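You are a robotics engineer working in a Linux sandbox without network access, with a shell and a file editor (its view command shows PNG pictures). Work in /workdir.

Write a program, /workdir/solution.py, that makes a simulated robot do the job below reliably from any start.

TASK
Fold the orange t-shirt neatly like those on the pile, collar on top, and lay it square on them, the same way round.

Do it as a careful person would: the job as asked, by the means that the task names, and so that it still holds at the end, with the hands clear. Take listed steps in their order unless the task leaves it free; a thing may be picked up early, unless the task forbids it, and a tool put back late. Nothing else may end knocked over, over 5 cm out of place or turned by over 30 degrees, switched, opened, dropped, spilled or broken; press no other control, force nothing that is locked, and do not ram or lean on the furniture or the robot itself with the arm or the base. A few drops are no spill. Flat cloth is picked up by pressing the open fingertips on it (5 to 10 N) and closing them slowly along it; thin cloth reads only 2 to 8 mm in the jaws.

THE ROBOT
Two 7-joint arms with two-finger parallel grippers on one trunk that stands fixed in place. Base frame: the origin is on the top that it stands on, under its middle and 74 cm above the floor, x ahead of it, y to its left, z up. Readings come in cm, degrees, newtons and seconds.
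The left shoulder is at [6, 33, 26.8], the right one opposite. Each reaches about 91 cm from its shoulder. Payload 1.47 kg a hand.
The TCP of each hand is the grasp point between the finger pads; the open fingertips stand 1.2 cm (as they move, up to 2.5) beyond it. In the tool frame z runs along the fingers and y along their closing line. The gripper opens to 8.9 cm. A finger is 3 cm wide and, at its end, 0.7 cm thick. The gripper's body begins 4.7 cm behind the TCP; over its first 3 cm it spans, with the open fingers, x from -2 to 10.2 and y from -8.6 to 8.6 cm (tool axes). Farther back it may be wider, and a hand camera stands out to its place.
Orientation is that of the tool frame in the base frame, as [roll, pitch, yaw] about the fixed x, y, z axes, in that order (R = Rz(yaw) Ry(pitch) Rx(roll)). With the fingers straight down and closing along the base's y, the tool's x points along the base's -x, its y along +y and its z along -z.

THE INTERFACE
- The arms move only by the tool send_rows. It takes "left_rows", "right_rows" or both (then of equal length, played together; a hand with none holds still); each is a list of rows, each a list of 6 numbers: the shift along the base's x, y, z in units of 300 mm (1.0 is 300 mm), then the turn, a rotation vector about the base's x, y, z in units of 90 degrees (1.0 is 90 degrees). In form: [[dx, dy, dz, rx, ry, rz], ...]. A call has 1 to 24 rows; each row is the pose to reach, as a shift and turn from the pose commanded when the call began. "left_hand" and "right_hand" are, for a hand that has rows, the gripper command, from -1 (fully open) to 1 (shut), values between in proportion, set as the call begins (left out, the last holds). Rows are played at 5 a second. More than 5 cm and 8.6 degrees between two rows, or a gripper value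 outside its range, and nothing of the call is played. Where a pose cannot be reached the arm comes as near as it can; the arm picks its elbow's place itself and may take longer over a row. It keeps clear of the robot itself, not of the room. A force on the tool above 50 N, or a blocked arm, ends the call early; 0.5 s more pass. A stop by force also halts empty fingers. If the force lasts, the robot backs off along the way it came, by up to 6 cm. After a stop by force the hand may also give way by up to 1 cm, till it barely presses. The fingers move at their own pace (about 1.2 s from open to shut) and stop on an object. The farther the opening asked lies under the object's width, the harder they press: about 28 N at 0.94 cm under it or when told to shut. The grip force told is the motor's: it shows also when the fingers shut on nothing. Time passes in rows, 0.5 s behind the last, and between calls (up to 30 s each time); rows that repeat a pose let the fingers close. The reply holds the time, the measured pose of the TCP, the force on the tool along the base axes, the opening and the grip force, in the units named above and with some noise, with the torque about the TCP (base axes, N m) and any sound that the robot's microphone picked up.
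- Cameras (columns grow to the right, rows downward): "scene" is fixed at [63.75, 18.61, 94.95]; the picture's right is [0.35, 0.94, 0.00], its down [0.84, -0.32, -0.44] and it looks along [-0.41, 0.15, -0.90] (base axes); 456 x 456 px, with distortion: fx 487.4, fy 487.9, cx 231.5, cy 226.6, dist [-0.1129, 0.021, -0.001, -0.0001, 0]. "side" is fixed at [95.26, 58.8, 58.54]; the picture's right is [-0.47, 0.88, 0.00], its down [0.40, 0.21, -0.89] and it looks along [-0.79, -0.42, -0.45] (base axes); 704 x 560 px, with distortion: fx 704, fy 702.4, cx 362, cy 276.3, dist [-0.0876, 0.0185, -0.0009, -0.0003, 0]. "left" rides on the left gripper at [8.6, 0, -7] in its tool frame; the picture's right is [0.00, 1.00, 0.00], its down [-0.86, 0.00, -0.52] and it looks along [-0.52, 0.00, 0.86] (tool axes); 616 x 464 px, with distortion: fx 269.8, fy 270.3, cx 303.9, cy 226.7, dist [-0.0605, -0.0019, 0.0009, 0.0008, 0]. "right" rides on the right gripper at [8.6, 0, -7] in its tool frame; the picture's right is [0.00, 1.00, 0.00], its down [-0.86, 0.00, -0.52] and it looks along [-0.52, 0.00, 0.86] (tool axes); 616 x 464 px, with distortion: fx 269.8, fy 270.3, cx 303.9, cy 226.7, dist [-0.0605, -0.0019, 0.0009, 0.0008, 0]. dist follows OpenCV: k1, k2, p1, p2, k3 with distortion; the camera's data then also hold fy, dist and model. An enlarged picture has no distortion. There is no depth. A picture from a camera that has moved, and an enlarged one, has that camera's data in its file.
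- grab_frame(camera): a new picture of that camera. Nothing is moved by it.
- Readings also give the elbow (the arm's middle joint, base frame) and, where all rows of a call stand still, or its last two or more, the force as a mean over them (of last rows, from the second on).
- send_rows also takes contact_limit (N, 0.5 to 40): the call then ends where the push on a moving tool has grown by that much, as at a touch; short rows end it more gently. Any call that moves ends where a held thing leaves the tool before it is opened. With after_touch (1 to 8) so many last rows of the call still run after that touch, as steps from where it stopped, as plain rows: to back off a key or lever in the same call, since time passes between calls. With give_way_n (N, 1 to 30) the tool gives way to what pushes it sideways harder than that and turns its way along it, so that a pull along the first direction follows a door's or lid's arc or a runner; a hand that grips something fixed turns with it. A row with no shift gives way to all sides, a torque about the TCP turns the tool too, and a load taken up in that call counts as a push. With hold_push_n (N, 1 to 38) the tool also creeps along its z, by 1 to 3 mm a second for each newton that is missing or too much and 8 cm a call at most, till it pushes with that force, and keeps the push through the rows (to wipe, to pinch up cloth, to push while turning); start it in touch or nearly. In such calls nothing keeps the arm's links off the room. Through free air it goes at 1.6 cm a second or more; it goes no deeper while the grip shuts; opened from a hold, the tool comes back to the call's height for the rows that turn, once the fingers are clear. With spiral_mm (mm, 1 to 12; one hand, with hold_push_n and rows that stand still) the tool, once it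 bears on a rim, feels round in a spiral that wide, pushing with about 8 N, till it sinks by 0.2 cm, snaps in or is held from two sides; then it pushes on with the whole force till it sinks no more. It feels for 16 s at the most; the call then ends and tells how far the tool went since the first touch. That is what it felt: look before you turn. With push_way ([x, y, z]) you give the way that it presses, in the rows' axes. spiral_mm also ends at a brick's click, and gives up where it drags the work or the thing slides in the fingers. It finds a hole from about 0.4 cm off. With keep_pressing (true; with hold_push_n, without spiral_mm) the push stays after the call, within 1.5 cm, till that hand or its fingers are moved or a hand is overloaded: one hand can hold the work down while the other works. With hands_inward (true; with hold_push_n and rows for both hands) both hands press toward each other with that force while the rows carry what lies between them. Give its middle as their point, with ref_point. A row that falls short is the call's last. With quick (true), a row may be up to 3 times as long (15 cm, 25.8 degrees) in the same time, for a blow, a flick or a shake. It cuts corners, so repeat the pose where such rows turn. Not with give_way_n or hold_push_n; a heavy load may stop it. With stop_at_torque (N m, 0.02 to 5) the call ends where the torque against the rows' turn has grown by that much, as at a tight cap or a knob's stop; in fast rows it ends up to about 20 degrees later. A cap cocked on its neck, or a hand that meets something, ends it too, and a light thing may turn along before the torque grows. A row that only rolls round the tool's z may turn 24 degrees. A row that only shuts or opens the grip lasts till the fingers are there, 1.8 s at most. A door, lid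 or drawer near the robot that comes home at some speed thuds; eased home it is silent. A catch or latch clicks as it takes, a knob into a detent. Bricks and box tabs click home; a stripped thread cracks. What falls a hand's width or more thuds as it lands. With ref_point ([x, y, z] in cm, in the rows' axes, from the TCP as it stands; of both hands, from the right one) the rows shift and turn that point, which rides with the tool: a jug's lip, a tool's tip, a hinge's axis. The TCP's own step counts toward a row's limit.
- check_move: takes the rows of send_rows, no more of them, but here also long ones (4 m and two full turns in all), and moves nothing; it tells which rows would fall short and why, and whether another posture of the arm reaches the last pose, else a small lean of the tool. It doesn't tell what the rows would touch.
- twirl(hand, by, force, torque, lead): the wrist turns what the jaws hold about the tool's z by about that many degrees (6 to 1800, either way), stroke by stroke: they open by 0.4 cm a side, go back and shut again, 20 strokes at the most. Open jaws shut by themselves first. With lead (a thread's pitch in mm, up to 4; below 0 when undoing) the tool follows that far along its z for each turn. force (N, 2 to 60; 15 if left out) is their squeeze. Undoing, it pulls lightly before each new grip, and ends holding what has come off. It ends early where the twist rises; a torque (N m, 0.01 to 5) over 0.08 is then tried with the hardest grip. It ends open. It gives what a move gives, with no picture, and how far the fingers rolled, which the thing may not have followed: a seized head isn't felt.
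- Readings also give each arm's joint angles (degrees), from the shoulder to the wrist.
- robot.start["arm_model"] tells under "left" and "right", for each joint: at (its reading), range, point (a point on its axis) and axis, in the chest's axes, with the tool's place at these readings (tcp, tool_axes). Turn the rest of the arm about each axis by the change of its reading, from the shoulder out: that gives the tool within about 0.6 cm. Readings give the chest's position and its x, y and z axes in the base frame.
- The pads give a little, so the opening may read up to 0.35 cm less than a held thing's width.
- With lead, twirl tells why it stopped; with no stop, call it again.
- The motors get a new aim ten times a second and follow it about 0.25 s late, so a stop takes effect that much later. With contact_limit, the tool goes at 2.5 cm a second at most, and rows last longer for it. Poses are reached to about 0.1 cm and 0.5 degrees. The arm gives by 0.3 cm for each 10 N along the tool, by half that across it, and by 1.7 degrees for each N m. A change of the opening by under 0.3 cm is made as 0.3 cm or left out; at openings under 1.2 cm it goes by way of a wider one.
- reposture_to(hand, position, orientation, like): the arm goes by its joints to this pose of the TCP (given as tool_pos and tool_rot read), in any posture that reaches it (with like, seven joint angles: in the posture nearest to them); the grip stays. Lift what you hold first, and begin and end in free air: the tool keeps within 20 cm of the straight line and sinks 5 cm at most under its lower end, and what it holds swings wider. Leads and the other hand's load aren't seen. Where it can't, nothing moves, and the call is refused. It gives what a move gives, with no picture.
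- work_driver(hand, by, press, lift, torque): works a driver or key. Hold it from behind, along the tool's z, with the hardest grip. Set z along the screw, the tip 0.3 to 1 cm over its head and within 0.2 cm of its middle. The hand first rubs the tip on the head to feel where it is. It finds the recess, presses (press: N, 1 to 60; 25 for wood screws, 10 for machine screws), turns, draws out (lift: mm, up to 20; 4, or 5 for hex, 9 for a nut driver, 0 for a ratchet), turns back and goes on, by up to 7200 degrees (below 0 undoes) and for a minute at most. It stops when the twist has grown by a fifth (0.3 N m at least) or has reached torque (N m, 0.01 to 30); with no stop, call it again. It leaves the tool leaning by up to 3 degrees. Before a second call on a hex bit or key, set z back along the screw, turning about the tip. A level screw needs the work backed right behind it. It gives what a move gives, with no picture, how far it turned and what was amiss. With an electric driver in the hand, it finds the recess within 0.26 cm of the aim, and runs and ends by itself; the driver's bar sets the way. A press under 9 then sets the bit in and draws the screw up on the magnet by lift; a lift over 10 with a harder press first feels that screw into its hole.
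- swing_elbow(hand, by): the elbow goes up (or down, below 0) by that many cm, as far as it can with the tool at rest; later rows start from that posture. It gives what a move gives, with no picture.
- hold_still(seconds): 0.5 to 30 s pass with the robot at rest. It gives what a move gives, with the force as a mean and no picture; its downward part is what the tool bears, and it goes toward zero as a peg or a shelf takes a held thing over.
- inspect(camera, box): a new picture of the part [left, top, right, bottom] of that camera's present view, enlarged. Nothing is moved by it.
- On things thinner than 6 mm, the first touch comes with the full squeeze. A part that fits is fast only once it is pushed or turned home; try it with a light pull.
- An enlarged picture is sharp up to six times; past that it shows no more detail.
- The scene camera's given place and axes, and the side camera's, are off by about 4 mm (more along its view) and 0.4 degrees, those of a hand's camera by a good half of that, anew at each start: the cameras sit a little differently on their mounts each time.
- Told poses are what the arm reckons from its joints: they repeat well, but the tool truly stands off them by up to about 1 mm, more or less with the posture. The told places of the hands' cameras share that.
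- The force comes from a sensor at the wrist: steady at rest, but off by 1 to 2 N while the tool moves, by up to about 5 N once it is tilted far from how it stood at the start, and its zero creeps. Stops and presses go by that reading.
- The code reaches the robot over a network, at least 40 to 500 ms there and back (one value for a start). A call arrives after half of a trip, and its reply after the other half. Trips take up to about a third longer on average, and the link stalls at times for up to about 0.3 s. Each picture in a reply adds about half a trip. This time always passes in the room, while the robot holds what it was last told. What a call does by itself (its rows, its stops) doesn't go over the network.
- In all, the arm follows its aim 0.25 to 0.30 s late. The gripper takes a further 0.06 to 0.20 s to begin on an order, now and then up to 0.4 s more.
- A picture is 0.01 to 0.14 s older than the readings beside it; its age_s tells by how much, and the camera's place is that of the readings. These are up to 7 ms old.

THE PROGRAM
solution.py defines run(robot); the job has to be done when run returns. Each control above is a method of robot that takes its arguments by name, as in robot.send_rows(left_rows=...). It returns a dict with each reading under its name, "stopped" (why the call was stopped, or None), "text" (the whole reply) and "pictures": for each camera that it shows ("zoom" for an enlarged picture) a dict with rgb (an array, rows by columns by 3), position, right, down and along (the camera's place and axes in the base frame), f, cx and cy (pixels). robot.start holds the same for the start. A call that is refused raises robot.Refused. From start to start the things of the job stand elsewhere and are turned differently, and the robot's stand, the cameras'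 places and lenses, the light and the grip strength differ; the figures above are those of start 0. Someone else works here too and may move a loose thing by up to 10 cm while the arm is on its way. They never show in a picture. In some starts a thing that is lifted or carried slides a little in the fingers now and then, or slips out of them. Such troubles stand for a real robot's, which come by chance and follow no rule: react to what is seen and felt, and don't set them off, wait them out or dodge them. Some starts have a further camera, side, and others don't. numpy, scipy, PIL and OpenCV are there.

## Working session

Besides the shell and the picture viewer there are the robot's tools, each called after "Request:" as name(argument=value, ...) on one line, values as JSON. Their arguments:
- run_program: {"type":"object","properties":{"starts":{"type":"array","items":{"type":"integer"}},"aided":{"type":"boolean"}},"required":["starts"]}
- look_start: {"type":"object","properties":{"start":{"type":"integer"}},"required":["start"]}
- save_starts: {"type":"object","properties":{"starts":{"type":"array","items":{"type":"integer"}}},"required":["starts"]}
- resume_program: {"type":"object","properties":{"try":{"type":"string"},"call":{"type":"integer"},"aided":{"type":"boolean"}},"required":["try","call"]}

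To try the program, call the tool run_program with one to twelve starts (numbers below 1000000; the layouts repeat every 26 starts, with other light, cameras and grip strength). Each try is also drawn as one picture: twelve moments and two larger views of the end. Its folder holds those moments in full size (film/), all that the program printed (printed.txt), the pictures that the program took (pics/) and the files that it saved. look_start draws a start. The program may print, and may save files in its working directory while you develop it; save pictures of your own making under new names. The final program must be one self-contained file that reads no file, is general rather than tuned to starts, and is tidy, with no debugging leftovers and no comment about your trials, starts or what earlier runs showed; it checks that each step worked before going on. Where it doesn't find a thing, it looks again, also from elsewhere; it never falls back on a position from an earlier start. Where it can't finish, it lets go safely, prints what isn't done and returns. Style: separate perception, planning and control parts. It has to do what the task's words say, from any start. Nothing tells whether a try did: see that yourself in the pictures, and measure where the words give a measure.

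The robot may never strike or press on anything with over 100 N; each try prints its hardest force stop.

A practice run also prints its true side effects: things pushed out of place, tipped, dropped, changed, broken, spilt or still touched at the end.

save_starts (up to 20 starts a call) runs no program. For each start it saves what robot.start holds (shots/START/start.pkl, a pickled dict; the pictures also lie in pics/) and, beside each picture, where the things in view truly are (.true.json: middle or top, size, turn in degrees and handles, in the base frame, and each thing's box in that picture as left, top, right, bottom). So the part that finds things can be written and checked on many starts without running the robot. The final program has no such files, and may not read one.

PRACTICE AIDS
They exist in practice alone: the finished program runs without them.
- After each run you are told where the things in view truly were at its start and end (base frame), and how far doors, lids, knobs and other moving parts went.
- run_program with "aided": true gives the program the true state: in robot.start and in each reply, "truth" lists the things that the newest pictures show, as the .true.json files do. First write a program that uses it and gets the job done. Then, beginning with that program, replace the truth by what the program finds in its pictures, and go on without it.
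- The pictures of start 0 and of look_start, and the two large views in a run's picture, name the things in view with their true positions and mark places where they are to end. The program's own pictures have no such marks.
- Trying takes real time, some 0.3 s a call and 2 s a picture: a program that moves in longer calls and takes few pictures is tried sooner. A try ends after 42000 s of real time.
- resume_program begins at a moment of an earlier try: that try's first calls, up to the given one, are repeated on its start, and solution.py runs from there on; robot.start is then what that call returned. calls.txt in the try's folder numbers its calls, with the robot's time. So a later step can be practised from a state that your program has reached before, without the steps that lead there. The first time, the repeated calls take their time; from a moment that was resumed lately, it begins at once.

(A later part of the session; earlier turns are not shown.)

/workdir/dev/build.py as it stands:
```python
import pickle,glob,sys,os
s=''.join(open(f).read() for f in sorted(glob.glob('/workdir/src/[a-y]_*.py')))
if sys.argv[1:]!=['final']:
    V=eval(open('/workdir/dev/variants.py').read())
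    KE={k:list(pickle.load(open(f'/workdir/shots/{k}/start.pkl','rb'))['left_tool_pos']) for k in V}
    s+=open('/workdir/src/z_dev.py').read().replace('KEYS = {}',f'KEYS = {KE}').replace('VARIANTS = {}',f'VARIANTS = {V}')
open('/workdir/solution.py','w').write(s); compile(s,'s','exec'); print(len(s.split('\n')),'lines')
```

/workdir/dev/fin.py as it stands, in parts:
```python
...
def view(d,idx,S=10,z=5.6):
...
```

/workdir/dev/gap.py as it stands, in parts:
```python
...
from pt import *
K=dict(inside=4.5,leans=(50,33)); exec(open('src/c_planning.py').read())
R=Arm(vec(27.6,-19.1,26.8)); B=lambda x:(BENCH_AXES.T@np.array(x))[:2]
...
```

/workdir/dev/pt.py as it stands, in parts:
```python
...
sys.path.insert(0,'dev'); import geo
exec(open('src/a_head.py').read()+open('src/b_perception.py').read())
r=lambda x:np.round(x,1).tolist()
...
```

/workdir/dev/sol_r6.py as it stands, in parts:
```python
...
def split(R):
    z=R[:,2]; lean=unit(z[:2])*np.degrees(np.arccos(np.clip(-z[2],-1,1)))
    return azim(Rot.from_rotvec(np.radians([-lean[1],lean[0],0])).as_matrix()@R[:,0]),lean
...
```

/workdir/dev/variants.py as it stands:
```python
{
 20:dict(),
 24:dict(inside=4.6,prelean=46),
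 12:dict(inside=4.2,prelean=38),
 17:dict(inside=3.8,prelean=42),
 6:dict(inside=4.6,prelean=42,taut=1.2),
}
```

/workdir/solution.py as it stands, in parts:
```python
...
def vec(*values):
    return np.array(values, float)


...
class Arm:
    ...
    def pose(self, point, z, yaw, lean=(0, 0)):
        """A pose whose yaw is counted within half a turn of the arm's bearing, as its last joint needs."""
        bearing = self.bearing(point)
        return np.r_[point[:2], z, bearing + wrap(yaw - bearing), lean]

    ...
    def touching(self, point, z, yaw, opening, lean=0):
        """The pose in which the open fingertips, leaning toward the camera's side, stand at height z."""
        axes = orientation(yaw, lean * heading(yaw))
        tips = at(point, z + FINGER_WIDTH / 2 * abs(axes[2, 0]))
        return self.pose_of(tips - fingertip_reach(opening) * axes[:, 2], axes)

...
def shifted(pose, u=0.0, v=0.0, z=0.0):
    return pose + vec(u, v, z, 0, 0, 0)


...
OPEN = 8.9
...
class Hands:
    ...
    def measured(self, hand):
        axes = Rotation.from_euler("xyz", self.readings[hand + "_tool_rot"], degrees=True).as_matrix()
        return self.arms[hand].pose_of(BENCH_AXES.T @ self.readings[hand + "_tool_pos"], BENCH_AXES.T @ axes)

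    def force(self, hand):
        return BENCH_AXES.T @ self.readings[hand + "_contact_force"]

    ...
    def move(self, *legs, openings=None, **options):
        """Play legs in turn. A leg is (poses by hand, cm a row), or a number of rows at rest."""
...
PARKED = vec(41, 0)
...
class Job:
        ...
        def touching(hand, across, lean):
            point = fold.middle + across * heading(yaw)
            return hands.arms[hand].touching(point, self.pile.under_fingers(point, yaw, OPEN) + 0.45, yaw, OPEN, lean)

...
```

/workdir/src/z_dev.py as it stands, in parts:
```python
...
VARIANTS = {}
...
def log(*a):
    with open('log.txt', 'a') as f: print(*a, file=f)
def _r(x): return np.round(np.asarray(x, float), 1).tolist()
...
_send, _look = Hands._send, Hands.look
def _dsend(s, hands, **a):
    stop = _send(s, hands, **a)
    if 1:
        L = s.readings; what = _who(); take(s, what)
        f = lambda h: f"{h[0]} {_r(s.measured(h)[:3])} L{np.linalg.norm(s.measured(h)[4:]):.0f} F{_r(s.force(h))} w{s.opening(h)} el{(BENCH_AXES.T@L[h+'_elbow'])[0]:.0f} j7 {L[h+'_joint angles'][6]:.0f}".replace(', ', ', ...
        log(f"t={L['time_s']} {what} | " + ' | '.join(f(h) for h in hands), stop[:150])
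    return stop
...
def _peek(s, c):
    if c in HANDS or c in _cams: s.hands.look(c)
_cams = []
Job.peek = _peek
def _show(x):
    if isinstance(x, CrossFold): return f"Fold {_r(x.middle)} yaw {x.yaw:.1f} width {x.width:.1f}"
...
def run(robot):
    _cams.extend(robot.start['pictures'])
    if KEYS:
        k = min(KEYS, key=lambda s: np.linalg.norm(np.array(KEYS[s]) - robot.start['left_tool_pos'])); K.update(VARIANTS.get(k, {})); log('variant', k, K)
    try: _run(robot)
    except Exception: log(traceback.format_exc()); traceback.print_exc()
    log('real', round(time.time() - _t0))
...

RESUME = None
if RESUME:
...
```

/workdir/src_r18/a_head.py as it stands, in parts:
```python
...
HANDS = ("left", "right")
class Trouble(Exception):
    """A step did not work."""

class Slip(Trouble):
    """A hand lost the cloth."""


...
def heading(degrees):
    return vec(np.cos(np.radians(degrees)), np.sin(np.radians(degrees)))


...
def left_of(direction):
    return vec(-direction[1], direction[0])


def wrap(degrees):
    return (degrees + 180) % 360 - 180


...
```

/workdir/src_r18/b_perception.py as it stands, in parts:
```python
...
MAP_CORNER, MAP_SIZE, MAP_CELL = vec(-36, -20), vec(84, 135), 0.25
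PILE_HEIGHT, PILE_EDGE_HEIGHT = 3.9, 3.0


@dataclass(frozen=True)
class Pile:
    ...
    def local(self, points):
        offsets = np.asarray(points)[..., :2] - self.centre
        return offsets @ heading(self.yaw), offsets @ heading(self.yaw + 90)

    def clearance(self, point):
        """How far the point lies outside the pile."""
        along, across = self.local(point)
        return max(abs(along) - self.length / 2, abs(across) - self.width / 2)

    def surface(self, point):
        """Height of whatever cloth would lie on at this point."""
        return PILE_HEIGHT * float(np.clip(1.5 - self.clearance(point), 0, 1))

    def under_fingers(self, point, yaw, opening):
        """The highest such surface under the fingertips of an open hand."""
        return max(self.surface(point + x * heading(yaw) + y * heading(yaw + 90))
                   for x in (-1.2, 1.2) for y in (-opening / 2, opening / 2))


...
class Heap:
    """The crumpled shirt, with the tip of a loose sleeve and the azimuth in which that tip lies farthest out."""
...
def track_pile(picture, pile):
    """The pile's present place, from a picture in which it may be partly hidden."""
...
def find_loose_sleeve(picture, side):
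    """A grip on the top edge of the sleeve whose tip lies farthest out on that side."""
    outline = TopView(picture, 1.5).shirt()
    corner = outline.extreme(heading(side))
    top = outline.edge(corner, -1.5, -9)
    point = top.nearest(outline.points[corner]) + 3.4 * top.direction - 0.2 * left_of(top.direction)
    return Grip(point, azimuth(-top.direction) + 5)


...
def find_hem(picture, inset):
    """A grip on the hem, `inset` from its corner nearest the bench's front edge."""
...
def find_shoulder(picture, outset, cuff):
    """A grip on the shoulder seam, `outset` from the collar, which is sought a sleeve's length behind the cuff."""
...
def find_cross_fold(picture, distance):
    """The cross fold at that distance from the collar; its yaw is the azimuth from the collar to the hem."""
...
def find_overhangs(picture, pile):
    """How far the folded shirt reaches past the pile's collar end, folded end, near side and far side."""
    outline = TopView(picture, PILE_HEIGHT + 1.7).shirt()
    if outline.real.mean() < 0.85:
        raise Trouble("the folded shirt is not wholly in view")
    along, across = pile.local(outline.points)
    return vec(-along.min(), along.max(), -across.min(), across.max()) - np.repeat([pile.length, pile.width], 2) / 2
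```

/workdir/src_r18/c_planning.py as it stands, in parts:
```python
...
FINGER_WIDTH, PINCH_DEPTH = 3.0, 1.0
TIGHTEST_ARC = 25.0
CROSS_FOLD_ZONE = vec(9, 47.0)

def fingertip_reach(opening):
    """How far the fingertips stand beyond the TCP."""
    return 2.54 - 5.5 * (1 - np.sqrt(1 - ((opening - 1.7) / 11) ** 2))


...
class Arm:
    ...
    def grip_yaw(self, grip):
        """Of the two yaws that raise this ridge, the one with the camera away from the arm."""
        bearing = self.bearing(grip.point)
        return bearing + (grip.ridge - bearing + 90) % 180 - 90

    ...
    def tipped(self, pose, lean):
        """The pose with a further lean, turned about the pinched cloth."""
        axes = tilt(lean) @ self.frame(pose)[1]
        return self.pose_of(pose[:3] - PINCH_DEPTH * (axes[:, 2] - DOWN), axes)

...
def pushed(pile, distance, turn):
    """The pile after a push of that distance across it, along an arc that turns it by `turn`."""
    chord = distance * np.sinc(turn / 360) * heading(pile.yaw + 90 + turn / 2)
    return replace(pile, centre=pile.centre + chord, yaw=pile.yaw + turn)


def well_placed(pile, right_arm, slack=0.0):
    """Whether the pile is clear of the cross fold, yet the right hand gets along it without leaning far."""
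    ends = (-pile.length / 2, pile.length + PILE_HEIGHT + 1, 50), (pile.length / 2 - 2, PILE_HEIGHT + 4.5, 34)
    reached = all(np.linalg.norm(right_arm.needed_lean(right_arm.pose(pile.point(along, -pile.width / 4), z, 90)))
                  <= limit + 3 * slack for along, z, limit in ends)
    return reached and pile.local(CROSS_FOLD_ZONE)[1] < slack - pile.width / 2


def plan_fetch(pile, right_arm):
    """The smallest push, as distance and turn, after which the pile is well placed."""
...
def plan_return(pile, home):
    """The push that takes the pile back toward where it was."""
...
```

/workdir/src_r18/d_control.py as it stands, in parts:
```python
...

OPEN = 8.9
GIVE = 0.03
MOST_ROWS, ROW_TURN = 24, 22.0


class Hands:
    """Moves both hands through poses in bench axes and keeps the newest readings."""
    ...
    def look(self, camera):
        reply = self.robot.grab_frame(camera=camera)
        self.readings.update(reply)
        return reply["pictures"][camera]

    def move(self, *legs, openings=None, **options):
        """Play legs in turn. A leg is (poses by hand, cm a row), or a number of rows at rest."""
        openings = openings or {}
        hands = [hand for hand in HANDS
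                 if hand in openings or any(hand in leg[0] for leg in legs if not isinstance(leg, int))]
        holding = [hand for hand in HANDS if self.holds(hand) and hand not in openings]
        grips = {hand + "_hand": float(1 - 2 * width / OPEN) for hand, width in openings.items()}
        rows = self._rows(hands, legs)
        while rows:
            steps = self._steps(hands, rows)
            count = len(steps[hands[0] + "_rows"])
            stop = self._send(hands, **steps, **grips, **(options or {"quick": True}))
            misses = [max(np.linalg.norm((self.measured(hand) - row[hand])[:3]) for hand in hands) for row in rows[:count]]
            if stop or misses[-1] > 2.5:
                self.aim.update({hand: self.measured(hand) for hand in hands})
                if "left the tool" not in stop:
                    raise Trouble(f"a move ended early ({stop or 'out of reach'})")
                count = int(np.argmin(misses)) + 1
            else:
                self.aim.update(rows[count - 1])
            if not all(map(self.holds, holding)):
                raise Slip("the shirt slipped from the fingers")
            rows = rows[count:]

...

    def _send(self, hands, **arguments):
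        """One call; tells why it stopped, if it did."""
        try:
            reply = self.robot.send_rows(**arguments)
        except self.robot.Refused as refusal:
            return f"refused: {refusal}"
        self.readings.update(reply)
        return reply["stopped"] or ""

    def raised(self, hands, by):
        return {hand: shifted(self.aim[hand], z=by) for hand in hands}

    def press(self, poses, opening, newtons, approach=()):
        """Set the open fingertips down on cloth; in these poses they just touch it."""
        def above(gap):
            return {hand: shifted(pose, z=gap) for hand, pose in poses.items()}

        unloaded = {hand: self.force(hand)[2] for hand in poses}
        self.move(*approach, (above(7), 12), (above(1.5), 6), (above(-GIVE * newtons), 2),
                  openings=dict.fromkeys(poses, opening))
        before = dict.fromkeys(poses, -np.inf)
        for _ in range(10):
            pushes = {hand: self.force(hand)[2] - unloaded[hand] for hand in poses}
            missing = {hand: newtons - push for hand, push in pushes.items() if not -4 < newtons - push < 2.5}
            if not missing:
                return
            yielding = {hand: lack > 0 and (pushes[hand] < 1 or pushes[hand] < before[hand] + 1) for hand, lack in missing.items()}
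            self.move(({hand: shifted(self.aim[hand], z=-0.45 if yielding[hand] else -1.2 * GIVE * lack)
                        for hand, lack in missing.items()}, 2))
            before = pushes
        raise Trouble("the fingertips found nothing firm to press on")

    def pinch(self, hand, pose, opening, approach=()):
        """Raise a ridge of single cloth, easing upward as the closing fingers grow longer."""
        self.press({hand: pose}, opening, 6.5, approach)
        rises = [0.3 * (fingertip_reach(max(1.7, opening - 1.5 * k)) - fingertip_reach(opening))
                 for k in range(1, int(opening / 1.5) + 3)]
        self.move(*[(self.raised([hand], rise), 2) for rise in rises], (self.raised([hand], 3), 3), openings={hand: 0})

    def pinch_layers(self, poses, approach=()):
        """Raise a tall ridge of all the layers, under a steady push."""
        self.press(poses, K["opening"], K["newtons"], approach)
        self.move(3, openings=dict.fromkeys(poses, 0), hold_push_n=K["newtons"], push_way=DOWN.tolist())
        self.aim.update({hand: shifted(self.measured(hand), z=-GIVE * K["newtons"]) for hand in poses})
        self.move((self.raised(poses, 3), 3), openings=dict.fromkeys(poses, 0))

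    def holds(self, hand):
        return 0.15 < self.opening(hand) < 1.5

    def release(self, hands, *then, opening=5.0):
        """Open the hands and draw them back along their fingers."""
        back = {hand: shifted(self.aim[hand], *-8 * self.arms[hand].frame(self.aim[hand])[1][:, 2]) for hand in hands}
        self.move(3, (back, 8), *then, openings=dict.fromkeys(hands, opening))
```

```bash
cd /workdir; ls runs | tail -4; tail -n 30 runs/019*/log.txt runs/020*/log.txt | cut -c1-200
```

```text
018_start24
018_start6
019_start6
020_start6
==> runs/019_start6/log.txt <==
resume {'inside': 5.4, 'taut': 1.6}
   look left  own [[22.4,72.5,4.1],[13.2,74.1,4.1],[26.2,23.6,0.1],[11.3,18.1,0.5]] neck [18.9,7.4,0.2] top 6.6 size None top [11.5,65.5] 13 low [10.0,65.4] 10
   look right  own [[22.4,72.5,4.1],[13.2,74.1,4.1],[26.2,23.6,0.1],[11.3,18.1,0.5]] neck [18.9,7.4,0.2] top 6.6 size None top [11.5,65.5] 13 low [10.0,65.4] 10
   > find_cross_fold Fold [18.4, 41.5] yaw 90.5 width 26.2
t=90.3 take_strip/pinch_layers/press | l [10.6,41.5,1.6] L0 F[-4.0,-0.1,9.3] w8.91 el-14 j7 160 | r [24.5,41.7,2.6] L43 F[1.6,-2.0,5.0] w8.87 el41 j7 -114 
t=91.3 take_strip/pinch_layers/press | r [24.5,41.7,2.5] L43 F[1.4,-2.7,6.7] w8.87 el41 j7 -114 
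t=95.0 take_strip/pinch_layers | l [10.8,41.5,3.0] L0 F[1.2,0.4,5.9] w0.95 el-14 j7 155 | r [24.6,41.8,3.5] L43 F[1.8,-0.5,6.9] w0.85 el41 j7 -114 
t=96.2 take_strip/pinch_layers | l [10.7,41.4,5.7] L0 F[-0.2,0.2,-0.2] w0.92 el-16 j7 149 | r [24.5,41.6,6.0] L42 F[1.6,-0.7,-0.5] w0.82 el41 j7 -112 
t=99.4 lay_on_pile | l [9.9,36.5,39.7] L0 F[0.5,-0.1,-0.5] w0.92 el-25 j7 147 | r [25.4,36.6,39.6] L42 F[0.6,-0.6,-1.1] w0.82 el37 j7 -94 
t=103.4 lay_on_pile | l [-7.5,70.3,39.7] L0 F[-0.1,-0.7,-0.2] w0.88 el-19 j7 28 | r [-4.1,55.1,39.5] L47 F[0.1,2.5,0.5] w0.75 el19 j7 23 
   look left  own [[-2.9,56.6,7.3],[-6.4,69.1,6.6],[-5.7,65.9,15.8],[-7.5,62.2,13.3]] neck [-7.7,62.0,6.5] top 40.9 size None top [11.5,65.5] 13 low [10.0,65.4] 10
   > track_pile Pile [11.3, 66.3] 12.6 27.3x35.1
t=108.2 lay_on_pile | l [24.1,77.7,8.4] L15 F[-1.0,-1.1,0.8] w0.88 el0 j7 61 | r [27.6,62.6,8.3] L47 F[-0.1,1.4,2.1] w0.75 el38 j7 -24 
t=111.8 lay_on_pile/release | l [26.0,77.2,16.1] L13 F[-0.3,-0.3,0.3] w3.94 el-0 j7 61 | r [27.7,37.6,30.2] L47 F[1.1,1.6,1.0] w3.94 el40 j7 -23 
t=114.3 check_result/overhangs | l [12.6,60.0,41.0] L14 F[-0.1,-0.1,-0.1] w3.94 el-19 j7 64 | r [40.9,-0.2,35.8] L0 F[-0.1,-0.1,-0.1] w3.94 el37 j7 -10 
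   look left  own [[0.1,56.7,4.4],[-4.2,72.0,4.3],[4.3,69.5,5.5],[2.9,64.8,5.5]] neck [-4.0,64.2,4.1] top 8.7 size None top [11.5,65.5] 13 low [10.0,65.4] 10
   > find_overhangs [-0.1, 0.8, 0.1, 2.0]
real 3447

==> runs/020_start6/log.txt <==
resume {'inside': 6.4, 'taut': 1.6}
   look left  own [[22.4,72.5,4.1],[13.2,74.1,4.1],[26.2,23.6,0.1],[11.3,18.1,0.5]] neck [18.9,7.4,0.2] top 6.6 size None top [11.5,65.5] 13 low [10.0,65.4] 10
   look right  own [[22.4,72.5,4.1],[13.2,74.1,4.1],[26.2,23.6,0.1],[11.3,18.1,0.5]] neck [18.9,7.4,0.2] top 6.6 size None top [11.5,65.5] 13 low [10.0,65.4] 10
   > find_cross_fold Fold [18.4, 41.5] yaw 90.5 width 26.2
t=90.2 take_strip/pinch_layers/press | l [11.7,41.6,1.6] L0 F[-2.6,-0.4,8.8] w8.91 el-13 j7 162 | r [23.5,41.7,2.6] L43 F[1.3,-0.9,6.0] w8.91 el41 j7 -114 
t=94.2 take_strip/pinch_layers | l [11.8,41.5,3.0] L0 F[1.0,0.3,6.0] w0.82 el-14 j7 157 | r [23.6,41.9,3.5] L43 F[1.8,-0.6,8.7] w0.71 el40 j7 -113 
t=95.4 take_strip/pinch_layers | l [11.6,41.4,5.7] L0 F[0.0,0.0,-0.1] w0.82 el-16 j7 151 | r [23.6,41.6,6.1] L42 F[1.8,-0.4,-0.4] w0.68 el40 j7 -112 
t=98.6 lay_on_pile | l [10.9,36.6,39.7] L0 F[0.6,-0.4,-0.5] w0.82 el-25 j7 149 | r [24.4,36.5,39.5] L42 F[0.6,-0.3,-1.1] w0.68 el37 j7 -93 
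t=102.4 lay_on_pile | l [-7.2,69.3,39.7] L1 F[0.1,-1.0,-0.5] w0.75 el-19 j7 29 | r [-4.3,56.0,39.5] L49 F[0.3,2.8,0.5] w0.68 el19 j7 22 
   look left  own [[-5.3,59.0,8.0],[-7.1,68.5,6.8],[-6.1,66.5,16.3],[-7.0,63.0,12.9]] neck [-8.6,62.3,6.4] top 40.9 size None top [11.5,65.5] 13 low [10.0,65.4] 10
   > track_pile Pile [11.3, 66.2] 12.6 27.3x35.1
t=107.3 lay_on_pile | l [24.4,76.6,8.4] L15 F[-0.7,-1.4,0.7] w0.75 el1 j7 61 | r [27.3,63.4,8.2] L47 F[-0.1,2.1,1.7] w0.68 el37 j7 -24 
t=110.2 lay_on_pile/release | l [26.4,76.2,16.1] L13 F[-0.1,-0.1,0.3] w3.94 el-0 j7 62 | r [27.4,38.3,30.1] L47 F[0.8,1.8,0.6] w3.94 el38 j7 -29 
t=112.8 check_result/overhangs | l [12.7,60.0,41.0] L14 F[-0.1,0.2,0.3] w3.94 el-19 j7 64 | r [41.0,-0.3,35.8] L0 F[-0.1,0.2,0.2] w3.94 el36 j7 -12 
   look left  own [[2.4,59.1,5.0],[-3.9,71.5,4.3],[5.1,69.9,5.0],[2.1,65.3,5.4]] neck [-4.2,64.1,4.1] top 8.1 size None top [11.5,65.5] 13 low [10.0,65.4] 10
   > find_overhangs [-0.3, 0.7, 1.4, 1.7]
real 944
```

```bash
cd /workdir && python3 - <<'E'
import sys; sys.argv=['x']; sys.path.insert(0,'dev')
from fin import *
cv2.imwrite('out/a.png',np.hstack([view('runs/018_start6',-2),view('runs/019_start6',-1),view('runs/020_start6',-1)]))
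E
```

```text
(no output)
```

View /workdir/out/a.png

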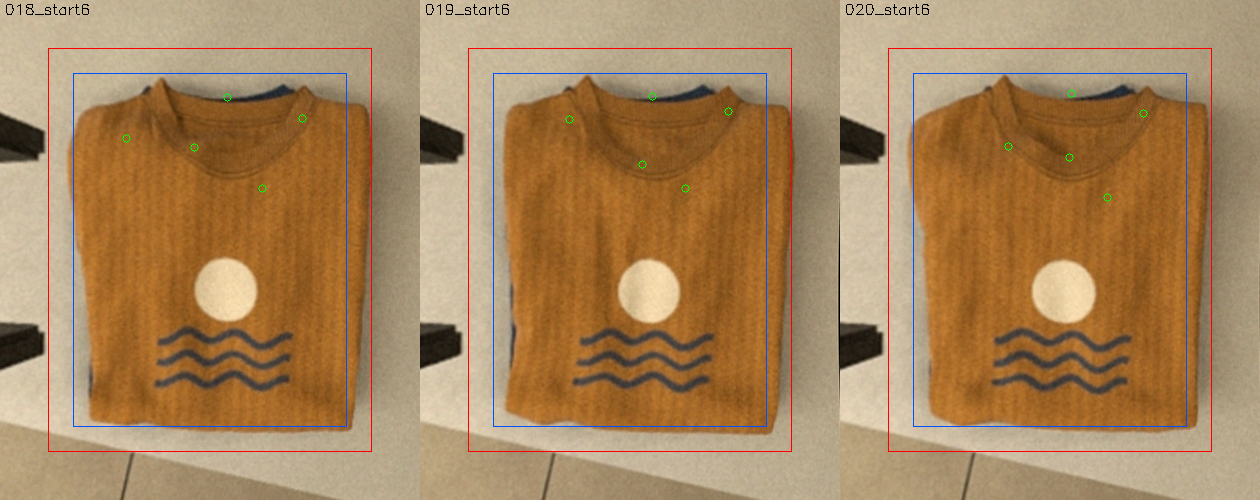

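```bash
cd /workdir && python3 - <<'E'
import re,glob,numpy as np
for d in sorted(glob.glob('runs/01[5789]_*')+glob.glob('runs/020_*')):
    L=open(d+'/log.txt').read().split('\n'); o=[]
    for i,l in enumerate(L):
        m=re.search(r'> (find|track)_pile Pile \[([-\d.]+), ([-\d.]+)\] ([-\d.]+)',l)
        if m:
            t=re.search(r'top \[([-\d.]+),([-\d.]+)\] (-?\d+)',L[i-1])
            if t: o.append(f"({float(m[2])-float(t[1]):+.1f},{float(m[3])-float(t[2]):+.1f},{float(m[4])-float(t[3]):+.1f})")
    tops=re.findall(r'neck \[[^\]]*\] top ([\d.]+)',' '.join(L))
    print(d[5:],' '.join(o),'top',tops[-2:] , re.findall(r'overhangs (\[.*\])','\n'.join(L))[:1])
E
```

```text
015_start1 (+0.3,+0.3,+0.3) top ['7.6', '7.6'] ['[-0.6, 2.4, 1.3, 1.4]']
015_start2  top ['8.3', '8.3'] []
015_start20 (-0.6,+0.0,+0.3) top ['8.3', '8.2'] ['[1.4, 1.5, 2.2, 3.1]']
015_start24 (-0.2,-0.1,-0.6) top ['8.5', '8.4'] ['[-0.4, 2.0, 2.7, 1.3]']
015_start4 (-0.1,+0.7,-0.3) top ['7.8', '7.8'] ['[0.4, 1.8, 1.0, 2.1]']
017_start13 (+0.0,+0.3,+0.2) top ['8.1', '8.1'] ['[0.4, 0.6, 2.3, 1.9]']
017_start2 (-0.1,-0.1,+0.2) top ['8.1', '8.1'] ['[0.3, 0.8, 0.4, 2.1]']
017_start20  top ['8.9', '8.9'] []
017_start5 (-0.1,+0.3,-0.3) top ['8.4', '8.4'] ['[0.8, 0.8, 1.5, 2.1]']
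017_start9 (+0.2,+0.1,-0.6) top ['7.7', '7.7'] ['[-0.7, 1.4, -0.7, 1.4]']
018_start12 (-0.2,+0.2,-0.5) top ['8.8', '8.8'] ['[1.6, 0.7, 1.0, 2.0]']
018_start17 (-0.8,+0.0,-0.5) top ['7.7', '7.7'] ['[1.7, 0.2, 1.3, 2.7]']
018_start20 (+2.2,-8.9,+2.3) (-0.6,-0.1,-0.3) top ['8.2', '8.2'] ['[1.0, 0.1, 1.7, 2.2]']
018_start24 (+1.3,-11.3,+16.6) (-0.2,-0.1,+0.2) top ['8.1', '8.1'] ['[0.6, 0.7, 1.8, 1.3]']
018_start6 (-0.2,+0.7,-0.4) top ['8.0', '7.9'] ['[-0.5, 0.7, 1.6, 1.9]']
019_start6 (-0.2,+0.8,-0.4) top ['40.9', '8.7'] ['[-0.1, 0.8, 0.1, 2.0]']
020_start6 (-0.2,+0.7,-0.4) top ['40.9', '8.1'] ['[-0.3, 0.7, 1.4, 1.7]']
```

```bash
cd /workdir && python3 dev/build.py final && cat >> solution.py <<'E'

def run(robot):
    job = Job(robot); h = job.hands; arm = job.left
    h.move(({"left": arm.touching(vec(12, 74), 25, 92, OPEN), "right": job.right.pose(PARKED, 36, 100)}, 12))
    h.move(({"left": arm.touching(vec(12, 78), 14, 92, OPEN)}, 6), ({"left": arm.touching(vec(12, 78), 0.9, 92, OPEN)}, 6))
    try:
        h.move(({"left": arm.touching(vec(12, 88), 0.9, 92, OPEN)}, 0.5), contact_limit=4)
    except Trouble as t: print(t)
    print(h.measured("left").round(1), h.force("left").round(1))
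    h.move(({"left": shifted(h.aim["left"], v=-3)}, 3), ({"left": shifted(h.aim["left"], v=-3, z=20)}, 6))
E
```

```text
891 lines
```

Request:
run_program(starts=[12,2], aided=true)

```text
start 12: the program ran to its end; ended at 12 s after 5 calls; force stops 0; side effects: none; picture: runs/021_start12/film.png
truly, at the start (base frame, cm): orange t-shirt middle [20.7, 0.4, 2.8], its own corners (two of the hem, then the upper outer ends) [[30.4, 1.1, 0.1], [21.8, 8.8, 1.8], [35.5, -1.1, 0.1], [8.7, -9.6, 0.1]], the middle of its top edge [14.9, 15.4, 1.3], 18% lying open; folded t-shirt middle [43.8, 27.2, 2.9], turned 48.0 degrees; folded t-shirt middle [42.9, 28.7, 0.9], turned 46.0 degrees
truly, at the end (base frame, cm): orange t-shirt middle [20.7, 0.4, 2.8], its own corners (two of the hem, then the upper outer ends) [[30.4, 1.1, 0.1], [21.8, 8.8, 1.8], [35.5, -1.1, 0.1], [8.7, -9.6, 0.1]], the middle of its top edge [14.9, 15.4, 1.3], 18% lying open; folded t-shirt middle [43.8, 27.2, 2.9], turned 48.0 degrees; folded t-shirt middle [42.9, 28.7, 0.9], turned 46.0 degrees
a move ended early (stopped in row 14 (left hand): the force on the tool changed by as much as was asked; the commanded pose now lies on the row's line, as far along as the tool got)
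[12.  84.2  2.  91.9 -0.  -0. ] [-0.2 -0.4 -0.3]

start 2: the program ran to its end; ended at 12 s after 5 calls; force stops 0; side effects: none; picture: runs/021_start2/film.png
truly, at the start (base frame, cm): orange t-shirt middle [18.7, 0.2, 2.8], its own corners (two of the hem, then the upper outer ends) [[28.4, 1.4, 0.1], [19.4, 8.7, 1.8], [33.6, -0.5, 0.1], [7.4, -10.4, 0.1]], the middle of its top edge [12.1, 14.8, 1.3], 18% lying open; folded t-shirt middle [40.6, 32.0, 2.9], turned 42.0 degrees; folded t-shirt middle [40.3, 34.0, 0.9], turned 40.0 degrees
truly, at the end (base frame, cm): orange t-shirt middle [18.7, 0.2, 2.8], its own corners (two of the hem, then the upper outer ends) [[28.4, 1.4, 0.1], [19.4, 8.7, 1.8], [33.6, -0.5, 0.1], [7.4, -10.4, 0.1]], the middle of its top edge [12.1, 14.8, 1.3], 18% lying open; folded t-shirt middle [40.6, 32.0, 2.9], turned 42.0 degrees; folded t-shirt middle [40.3, 34.0, 0.9], turned 40.0 degrees
a move ended early (stopped in row 14 (left hand): the force on the tool changed by as much as was asked; the commanded pose now lies on the row's line, as far along as the tool got)
[12.1 84.1  2.1 91.8 -0.1  0.4] [-0.2  0.2 -0.5]
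```

```bash
cd /workdir && cat > src/e_job.py <<'E'
# ------------------------------------------------------------------------------------------------- the job

PARKED = vec(41, 0)
TOLERANCE = 2.5

# Where the shirt is gripped, and how far apart such grips are when the cloth between them is straight.
HEM_INSET, SHOULDER_OUTSET, STRIP_INSET = 10.6, 7.8, 5.7
SLEEVE_TO_SLEEVE, SLEEVE_TO_HEM, SHOULDER_TO_HEM = 60.0, 56.2, 62.3

# The right hand takes the strip leaning as it must over the pile, so that it does not skew the cloth on the way.
STRIP_LEAN, STRIP_STRETCH, LAYING_PITCH = 42.0, 1.6, 22.0


class Job:
    def __init__(self, robot):
        self.hands = Hands(robot)
        self.left, self.right = (self.hands.arms[hand] for hand in HANDS)
        self.pile = self.home = None
        self.undone = ["the shirt is not folded on the pile"]

    def do(self):
        heap = self.fetch_pile()
        sleeve_yaw = self.take_sleeves(heap)
        hem_yaw = self.spread_hem(sleeve_yaw)
        self.spread_shoulder(hem_yaw, sleeve_yaw)
        self.tuck_sides()
        self.lay_on_pile(self.take_strip())
        self.return_pile(self.check_result())

    def let_go(self):
        """Lower what is held over the bench, open both hands and lift them clear."""
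        hands = self.hands
        holding = {hand: hands.aim[hand] for hand in HANDS if hands.holds(hand)}
        with suppress(Trouble):
            if holding:
                back = min(0, 20 - max(pose[0] for pose in holding.values()))
                hands.move(({hand: shifted(pose, back, 0, min(0, 14 - pose[2])) for hand, pose in holding.items()}, 4))
        with suppress(Trouble):
            hands.release(HANDS)
            hands.move(({hand: shifted(pose, z=max(0, 28 - pose[2])) for hand, pose in hands.aim.items()}, 8))

    # Looking and gripping

    def find(self, hand, finder, views):
        """Apply a finder to the hand's picture, looking again from the other views while it fails."""
        for view in views:
            with suppress(Trouble):
                return finder(self.hands.look(hand))
            self.hands.move(({hand: view}, 10))
        return finder(self.hands.look(hand))

    def find_nearby(self, hand, finder):
        """The same, with other views a little beside and above the present one."""
        aim = self.hands.aim[hand]
        return self.find(hand, finder, [shifted(aim, 3, -3, 4), shifted(aim, 2, 3, -3)])

    def survey(self, finder, v):
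        """Apply a finder to a view from high above the bench, then to views from around that place along it."""
        self.hands.move(({"left": self.left.view(vec(11, 60), 58, 8), "right": self.right.pose(PARKED, 36, 100)}, 12))
        return self.find("left", finder, [self.left.view(vec(u, v + offset), 55, 8)
                                          for u, offset in ((20, 0), (21, 8), (19, -5))])

    def pinch(self, hand, grip, opening, thickness=0.2):
        """Pinch the shirt; tells whether the hand holds it."""
        arm = self.hands.arms[hand]
        yaw = arm.grip_yaw(grip)
        height = self.pile.under_fingers(grip.point, yaw, opening) + thickness
        self.hands.pinch(hand, arm.touching(grip.point, height, yaw, opening), opening)
        return self.hands.holds(hand)

    def take(self, hand, finder, least=0.0):
        """Find a grip and pinch it, if possible `least` thick; tells the yaw that points its ridge along the bench."""
        view = self.hands.aim[hand]
        for opening, wanted in ((5, least), (6, least), (7, 0)):
            grip = self.find_nearby(hand, finder)
            if self.pinch(hand, grip, opening) and self.hands.opening(hand) >= wanted:
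                return 90 + wrap(self.hands.aim[hand][3] - grip.ridge)
            self.hands.release([hand], ({hand: view}, 10))
        raise Trouble("the cloth could not be pinched")

    # The pile

    def push_pile(self, distance, turn):
        """Push one of the pile's long sides with the left hand's open fingers, if they get down beside it."""
        hands, side, pile = self.hands, -np.sign(distance), self.pile
        along = float(np.clip(300 * np.radians(turn) / distance, -9.5, 9.5))

        def beside(moved, gap, z):
            point = moved.point(along, side * (moved.width / 2 + FINGER_WIDTH / 2 + gap))
            return {"left": self.left.touching(point, z, moved.yaw + 90, OPEN, 16 if side < 0 else 0)}

        hands.move((beside(pile, 2.1, 14), 12), (beside(pile, 2.1, PILE_HEIGHT + 1), 5), openings={"left": OPEN})
        if hands.feel(beside(pile, 2.1, 0.7)):
            hands.move((beside(pile, 2.1, 14), 8))
            return
        arc = [pushed(pile, distance * share, turn * share) for share in (0, 0.25, 0.5, 0.75, 1)]
        self.pile = arc[-1]
        hands.move(*[(beside(moved, 0, 0.7), 2.2) for moved in arc],
                   (beside(self.pile, 2.1, 0.7), 3), (beside(self.pile, 2.1, 14), 8))

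    def fetch_pile(self):
        """Slide the pile to where both hands reach it, with the heap's sleeve out of its way; tells the heap."""
        self.pile = self.home = self.survey(find_pile, 70)
        heap = self.survey(find_heap, 30)
        for _ in range(4):
            if well_placed(self.pile, self.right, slack=1.7):
                return heap
            push = plan_fetch(self.pile, self.right)
            if pushed(self.pile, *push).clearance(heap.tip) < 1.5:
                heap = self.lay_sleeve_aside(heap)
            self.push_pile(*push)
            self.pile = self.survey(lambda picture: track_pile(picture, self.pile), 62)
        raise Trouble("the pile could not be brought within reach")

    def return_pile(self, overhangs):
        """Slide the pile back to where it was, following it by the shirt that covers it with these overhangs."""
        for _ in range(4):
            distance, turn = plan_return(self.pile, self.home)
            if abs(distance) < 2.5:
                return
            self.push_pile(distance, turn)
            collar, fold, near, far = self.overhangs() - overhangs
            self.pile = replace(self.pile, centre=self.pile.point((fold - collar) / 2, (far - near) / 2))
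        raise Trouble("the pile does not slide back")

    def overhangs(self):
        self.hands.move(({"left": self.left.view(self.pile.centre, 50, self.pile.yaw + 90, 14),
                          "right": self.right.pose(PARKED, 36, 100)}, 12))
        return self.find_nearby("left", lambda picture: find_overhangs(picture, self.pile))

    def check_result(self):
        overhangs = self.overhangs()
        worst = np.abs(overhangs).max()
        self.undone = [f"the shirt is {worst:.1f} cm off an edge of the pile"] if worst > TOLERANCE else []
        return overhangs

    # Spreading and folding

    def take_loose_sleeve(self, heap):
        """Pinch the heap's loose sleeve with the left hand, after a second look from close by; tells the heap."""
        def finder(picture):
            return find_loose_sleeve(picture, heap.side)

        for opening in (6, 6, 7, 7):
            sighted = self.survey(finder, 30)
            self.hands.move(({"left": self.left.pose(sighted.point, 25, sighted.ridge)}, 12))
            grip = self.find_nearby("left", finder)
            if np.linalg.norm(grip.point - sighted.point) < 2.5 and self.pinch("left", grip, opening, 0.45):
                return replace(heap, middle=heap.middle + grip.point + SLEEVE_INSET * heading(grip.ridge) - heap.tip)
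            self.hands.release(["left"])
        raise Trouble("the sleeve could not be pinched")

    def lay_sleeve_aside(self, heap):
        """Draw the loose sleeve out toward the bench's front edge and leave it there."""
        heap = self.take_loose_sleeve(heap)
        place = heap.middle + 23 * heading(-7)
        self.hands.move(({"left": self.left.pose(place, 6, -10)}, 3), ({"left": self.left.pose(place, 3.5, -10)}, 3))
        self.hands.release(["left"], (self.hands.raised(["left"], 18), 10))
        return Heap(heap.middle, place + SLEEVE_INSET * heading(-10), -40)

    def take_sleeves(self, heap):
        """Lift one sleeve with the left hand, then take the other, which trails, with the right."""
        hands, middle = self.hands, self.take_loose_sleeve(heap).middle
        aloft = vec(min(middle[0] + 15, 26), middle[1] + 23)
        hands.move((hands.raised(["left"], 17), 7), ({"left": self.left.pose(aloft, 52, 70)}, 7),
                   ({"right": self.right.view(middle + vec(2, -4), 42, 100)}, 12))
        return self.take("right", find_trailing_sleeve)

    def spread_hem(self, sleeve_yaw):
        """Hang the shirt from its sleeves, lay it down hem first, and move the left hand to the hem."""
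        hands = self.hands

        def both(back, z):
            near = vec(32, 21) - back * heading(15)
            return {"left": self.left.pose(near + SLEEVE_TO_SLEEVE * heading(105), z, 105),
                    "right": self.right.pose(near, z, sleeve_yaw + 15, (min(0, 12 - back), 0))}

        hands.move((hands.raised(["right"], 20), 7), (both(0, 60), 7), 4, (both(4, 55), 4), (both(26, 36), 5),
                   (both(29, 14), 5))
        hands.release(["left"], ({"left": self.left.view(vec(24, 38), 40, 0)}, 12), opening=6.0)
        return self.take("left", lambda picture: find_hem(picture, HEM_INSET), least=TWO_LAYERS)

    def spread_shoulder(self, hem_yaw, sleeve_yaw):
        """Hang the shirt from hem and sleeve, lay it down, and move the right hand to the shoulder."""
        hands, cuff = self.hands, vec(35, 15)

        def both(u, z, slack=0.0):
            return {"left": self.left.pose(vec(u, cuff[1] + SLEEVE_TO_HEM - slack), z + 3, hem_yaw),
                    "right": self.right.pose(vec(u, cuff[1]), z, sleeve_yaw + 85, (min(0, u - 18) * 1.3, 0))}

        clear = {"left": shifted(hands.aim["left"], -3, 6, 17),
                 "right": self.right.pose(vec(8, 13), 30, sleeve_yaw + 25)}
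        hands.move((clear, 7), (both(12, 58, slack=3.2), 7), (both(12, 58), 2), 4, (both(5, 40), 6),
                   (both(9, 27), 4.5), (both(cuff[0], 4), 4))
        hands.release(["right"], ({"right": self.right.view(vec(17, 22), 38, 100)}, 12))
        self.take("right", lambda picture: find_shoulder(picture, SHOULDER_OUTSET, cuff))

    def tuck_sides(self):
        """Hang the shirt from one side fold; lower it backward, then forward, so that both sides lie under."""
        hands, reversal = self.hands, self.pile.width + 1.4
        rise = 0.7 * self.pile.surface(vec(15, 70))

        def both(u, z, taper=0.0, slack=0.0):
            lean, shoulder = min(0, u - 26) * 1.3, vec(u, 9.5)
            hem = shoulder + vec(-taper, SHOULDER_TO_HEM - slack)
            return {"left": self.left.pose(hem, max(z + rise, self.pile.under_fingers(hem, 90, 4.5) + 3.2), 90),
                    "right": self.right.pose(shoulder + vec(lean / 60, 0), z, 90, (lean, 0))}

        hands.move((both(22, 22, slack=2.3), 6), (both(26, 56.5), 7), 5, (both(24, reversal + 19.5), 4),
                   (both(4.5, reversal), 4))
        hands.move((both(19.5, reversal - 15, taper=0.5), 4), (both(reversal + 2, 3.3, taper=1.0), 3.5))
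        hands.release(HANDS, ({"left": self.left.view(vec(20, 54), 50, 90),
                               "right": self.right.view(vec(20, 27), 48, 90)}, 12), opening=4.5)

    def take_strip(self):
        """Pinch all layers of the strip near both ends of its cross fold; tells that fold."""
        hands = self.hands
        fold = self.find_nearby("right", lambda picture: find_cross_fold(picture, self.pile.length + 0.2))
        if abs(fold.width - self.pile.width) > 6:
            raise Trouble("the sides are not tucked under")
        yaw, reach = fold.yaw + 90, fold.width / 2 - STRIP_INSET

        def touching(hand, across, lean):
            point = fold.middle + (across + lean / 25) * heading(yaw)
            return hands.arms[hand].touching(point, self.pile.under_fingers(point, yaw, OPEN) + 0.45, yaw, OPEN, lean)

        poses = {"left": touching("left", reach, 0), "right": touching("right", -reach, STRIP_LEAN)}
        approach = [({"left": shifted(poses["left"], 0, 8, 22), "right": shifted(poses["right"], 0, -8, 22)}, 12)]
        for least in (FOUR_LAYERS, 0.85 * FOUR_LAYERS, TWO_LAYERS):
            hands.pinch_layers(poses, approach)
            poses, approach = {hand: pose for hand, pose in poses.items() if hands.opening(hand) < least}, ()
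            if not poses:
                return fold
            hands.move(3, openings=dict.fromkeys(poses, OPEN))
        raise Trouble("the strip could not be pinched")

    def lay_on_pile(self, fold):
        """Lift the strip till it hangs double, and lower it onto the pile collar first."""
        hands, along = self.hands, heading(fold.yaw)
        left, right = (hands.aim[hand][:2] for hand in HANDS)
        middle, span = (left + right) / 2, np.linalg.norm(left - right) + STRIP_STRETCH
        shift = (middle - fold.middle) @ left_of(along) - 0.45

        def both(point, z, yaw):
            across = heading(yaw + 90)
            return {"left": self.left.pose(point + across * span / 2, z, yaw + 90),
                    "right": self.right.pose(point - across * span / 2, z, yaw + 90, STRIP_LEAN * across)}

        def over(station, height, pitch=0.0):
            poses = both(self.pile.point(station, shift), PILE_HEIGHT + height, self.pile.yaw)
            return {hand: hands.arms[hand].tipped(poses[hand], -pitch * heading(self.pile.yaw)) for hand in HANDS}

        drop = self.pile.length + 0.2 - OPEN / 2 + fingertip_reach(0)
        start, end = -self.pile.length / 2 - 0.6, self.pile.length / 2 - 2.4
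        high, turn = PILE_HEIGHT + drop + 2.5, self.pile.yaw - fold.yaw
        hands.move((both(middle - 4 * along, 15, fold.yaw), 4), (both(middle - 6 * along, 30, fold.yaw), 4),
                   (both(middle - 5 * along, high, fold.yaw), 4), 2)
        hands.move((both(vec(17, 47), high, fold.yaw + 0.25 * turn), 4),
                   (both(self.pile.point(start + 11, -4), high, fold.yaw + 0.75 * turn), 5),
                   (over(start, drop + 2.5), 3.5), 3)
        with suppress(Trouble):
            self.pile = track_pile(hands.look("left"), self.pile)
        hands.move((over(start, drop + 2.5), 3), (over(start + 1, drop - 1), 2.5),
                   (over(start + drop - 19.5, 19, LAYING_PITCH / 3), 3.5), (over(end - 5, 8, LAYING_PITCH), 3.5),
                   (over(end, 4.5, LAYING_PITCH), 2.5))
        hands.release(HANDS, ({"right": shifted(hands.aim["right"], 0, -25, 22)}, 12), opening=4.0)


def run(robot):
    job = Job(robot)
    try:
        job.do()
    except Trouble as trouble:
        job.let_go()
        job.undone.append(str(trouble))
    if job.home and np.linalg.norm(job.pile.centre - job.home.centre) > 5:
        job.undone.append("the pile is not back in its place")
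    print("Not done: " + "; ".join(job.undone) if job.undone else "The shirt lies folded on the pile.")
E
python3 - <<'E'
import re
def sub(f,a,b):
    s=open(f).read(); assert a in s,(f,a); open(f,'w').write(s.replace(a,b))
sub('src/a_head.py','''class Slip(Trouble):
    """A hand lost the cloth."""
''','''class Stopped(Trouble):
    """A move ended before its last pose."""
''')
sub('src/d_control.py','raise Slip("the shirt','raise Trouble("the shirt')
sub('src/d_control.py','raise Trouble(f"a move ended early','raise Stopped(f"a move ended early')
sub('src/d_control.py','''OPEN = 8.9
GIVE = 0.03
MOST_ROWS, ROW_TURN = 24, 22.0
''','''OPEN = 8.9
ONE_LAYER, TWO_LAYERS, FOUR_LAYERS = 0.12, 0.28, 0.52  # the least that a ridge of so much cloth reads in the jaws
GIVE = 0.03  # cm by which the arm yields to a newton
MOST_ROWS, ROW_TURN = 24, 22.0
''')
sub('src/d_control.py','0.15 < self.opening(hand) < 1.5','ONE_LAYER < self.opening(hand) < 1.5')
sub('src/d_control.py','''            misses = [max(np.linalg.norm((self.measured(hand) - row[hand])[:3]) for hand in hands) for row in rows[:count]]
''','''            misses = [max(np.linalg.norm((self.measured(hand) - row[hand])[:3]) for hand in hands)
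                      for row in rows[:count]]
''')
sub('src/d_control.py','''            yielding = {hand: lack > 0 and (pushes[hand] < 1 or pushes[hand] < before[hand] + 1) for hand, lack in missing.items()}
''','''            yielding = {hand: lack > 0 and pushes[hand] < max(1, before[hand] + 1) for hand, lack in missing.items()}
''')
sub('src/d_control.py','''    def press(self, poses''','''    def feel(self, poses):
        """Move slowly to the poses; tells whether something was in the way."""
        try:
            self.move((poses, 1), contact_limit=10)
        except Stopped:
            return True
        return False

    def press(self, poses''')
sub('src/d_control.py','''    def pinch_layers(self, poses, approach=()):''','''    def pinch_layers(self, poses, approach=(), newtons=8.0):''')
sub('src/d_control.py','K["opening"]','OPEN'); sub('src/d_control.py','K["newtons"]','newtons')
sub('src/d_control.py','''    def pinch(self, hand, pose, opening, approach=()):''','''    def pinch(self, hand, pose, opening):''')
sub('src/d_control.py','opening, 6.5, approach)','opening, 6.5)')
sub('src/d_control.py','stop = self._send(hands, **steps','stop = self._send(**steps')
sub('src/d_control.py','def _send(self, hands, **arguments)','def _send(self, **arguments)')
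sub('src/b_perception.py','PILE_HEIGHT, PILE_EDGE_HEIGHT = 3.9, 3.0\n','PILE_HEIGHT, PILE_EDGE_HEIGHT = 3.9, 3.0\nSLEEVE_INSET = 3.4\n')
sub('src/b_perception.py','+ 3.4 * top.direction','+ SLEEVE_INSET * top.direction')
sub('src/c_planning.py','CROSS_FOLD_ZONE = vec(9, 47.0)','PINCH_ZONE = vec((9, 47), (24, 50))  # the far corners of the patch where the hem and the cross fold are pinched')
sub('src/c_planning.py','"""Whether the pile is clear of the cross fold, yet','"""Whether the pile is clear of the pinches, yet')
sub('src/c_planning.py','pile.local(CROSS_FOLD_ZONE)[1] < slack','pile.local(PINCH_ZONE)[1].max() < slack')
sub('src/z_dev.py','''def _dsend(s, hands, **a):
    stop = _send(s, hands, **a)''','''def _dsend(s, **a):
    stop = _send(s, **a); hands = [h for h in HANDS if h + '_rows' in a]''')
sub('src/z_dev.py','''Job.peek = _peek
''','''_ts = Job.take_strip
def _dts(s): _peek(s, 'left'); return _ts(s)
Job.take_strip = _dts
_ov = Job.overhangs
def _dov(s): log(f"PILE {_r(s.pile.centre)} {s.pile.yaw:.1f}"); return _ov(s)
Job.overhangs = _dov
''')
sub('src/z_dev.py',"K.update(VARIANTS.get(k, {})); log('variant', k, K)","globals().update(VARIANTS.get(k, {})); log('variant', k)")
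s=open('src/z_dev.py').read(); open('src/z_dev.py','w').write(s[:s.index('RESUME = None')])
open('dev/variants.py','w').write('{}')
E
python3 dev/build.py final; awk 'length>120{print FILENAME": "FNR": "length}' solution.py; grep -n 'K\[' solution.py; ls runs/018_start6; cat dev/pt.py | head -20
```

```text
909 lines
calls.txt
film
film.png
log.txt
pics
printed.txt
solution.py
import sys,glob,json,re,time,numpy as np,cv2
sys.path.insert(0,'dev'); import geo
exec(open('src/a_head.py').read()+open('src/b_perception.py').read())
r=lambda x:np.round(x,1).tolist()
def truth(k):
    T={}
    for f in glob.glob(f'shots/{k%26}/pics/*.true.json'):
        for t in json.load(open(f))['things']: T['o' if 'orange' in t['name'] else 'top' if t['centre'][2]>2 else 'low']=t
    return T
def pic(d,cam,i): return geo.load(sorted(glob.glob(f'{d}/pics/*_{cam}.png'))[i][:-4])
def tr(f,*a):
    try: return f(*a)
    except Trouble as e: return str(e)
if __name__=='__main__':
  for d in sorted(glob.glob('runs/00[47]_*')):
    k=int(d.split('start')[1]); T=truth(k); p=pic(d,'left',1); print(d); t0=time.time()
    P=tr(find_pile,p); t0=time.time()-t0
    if isinstance(P,str) or 'top' not in T: print('  pile',P)
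    else:
        c=(BENCH_AXES.T@T['top']['centre'])[:2]; a=T['top']['yaw']-45; Q=Pile(c,a,28.6,37.2); print('  pile fold-mid err',r(Q.local(P.point(P.length/2,0))-vec(18.6,0)),'yaw',r(P.yaw-a),'size',r([P.width,P.length]),'t %.2f'%t0)
```

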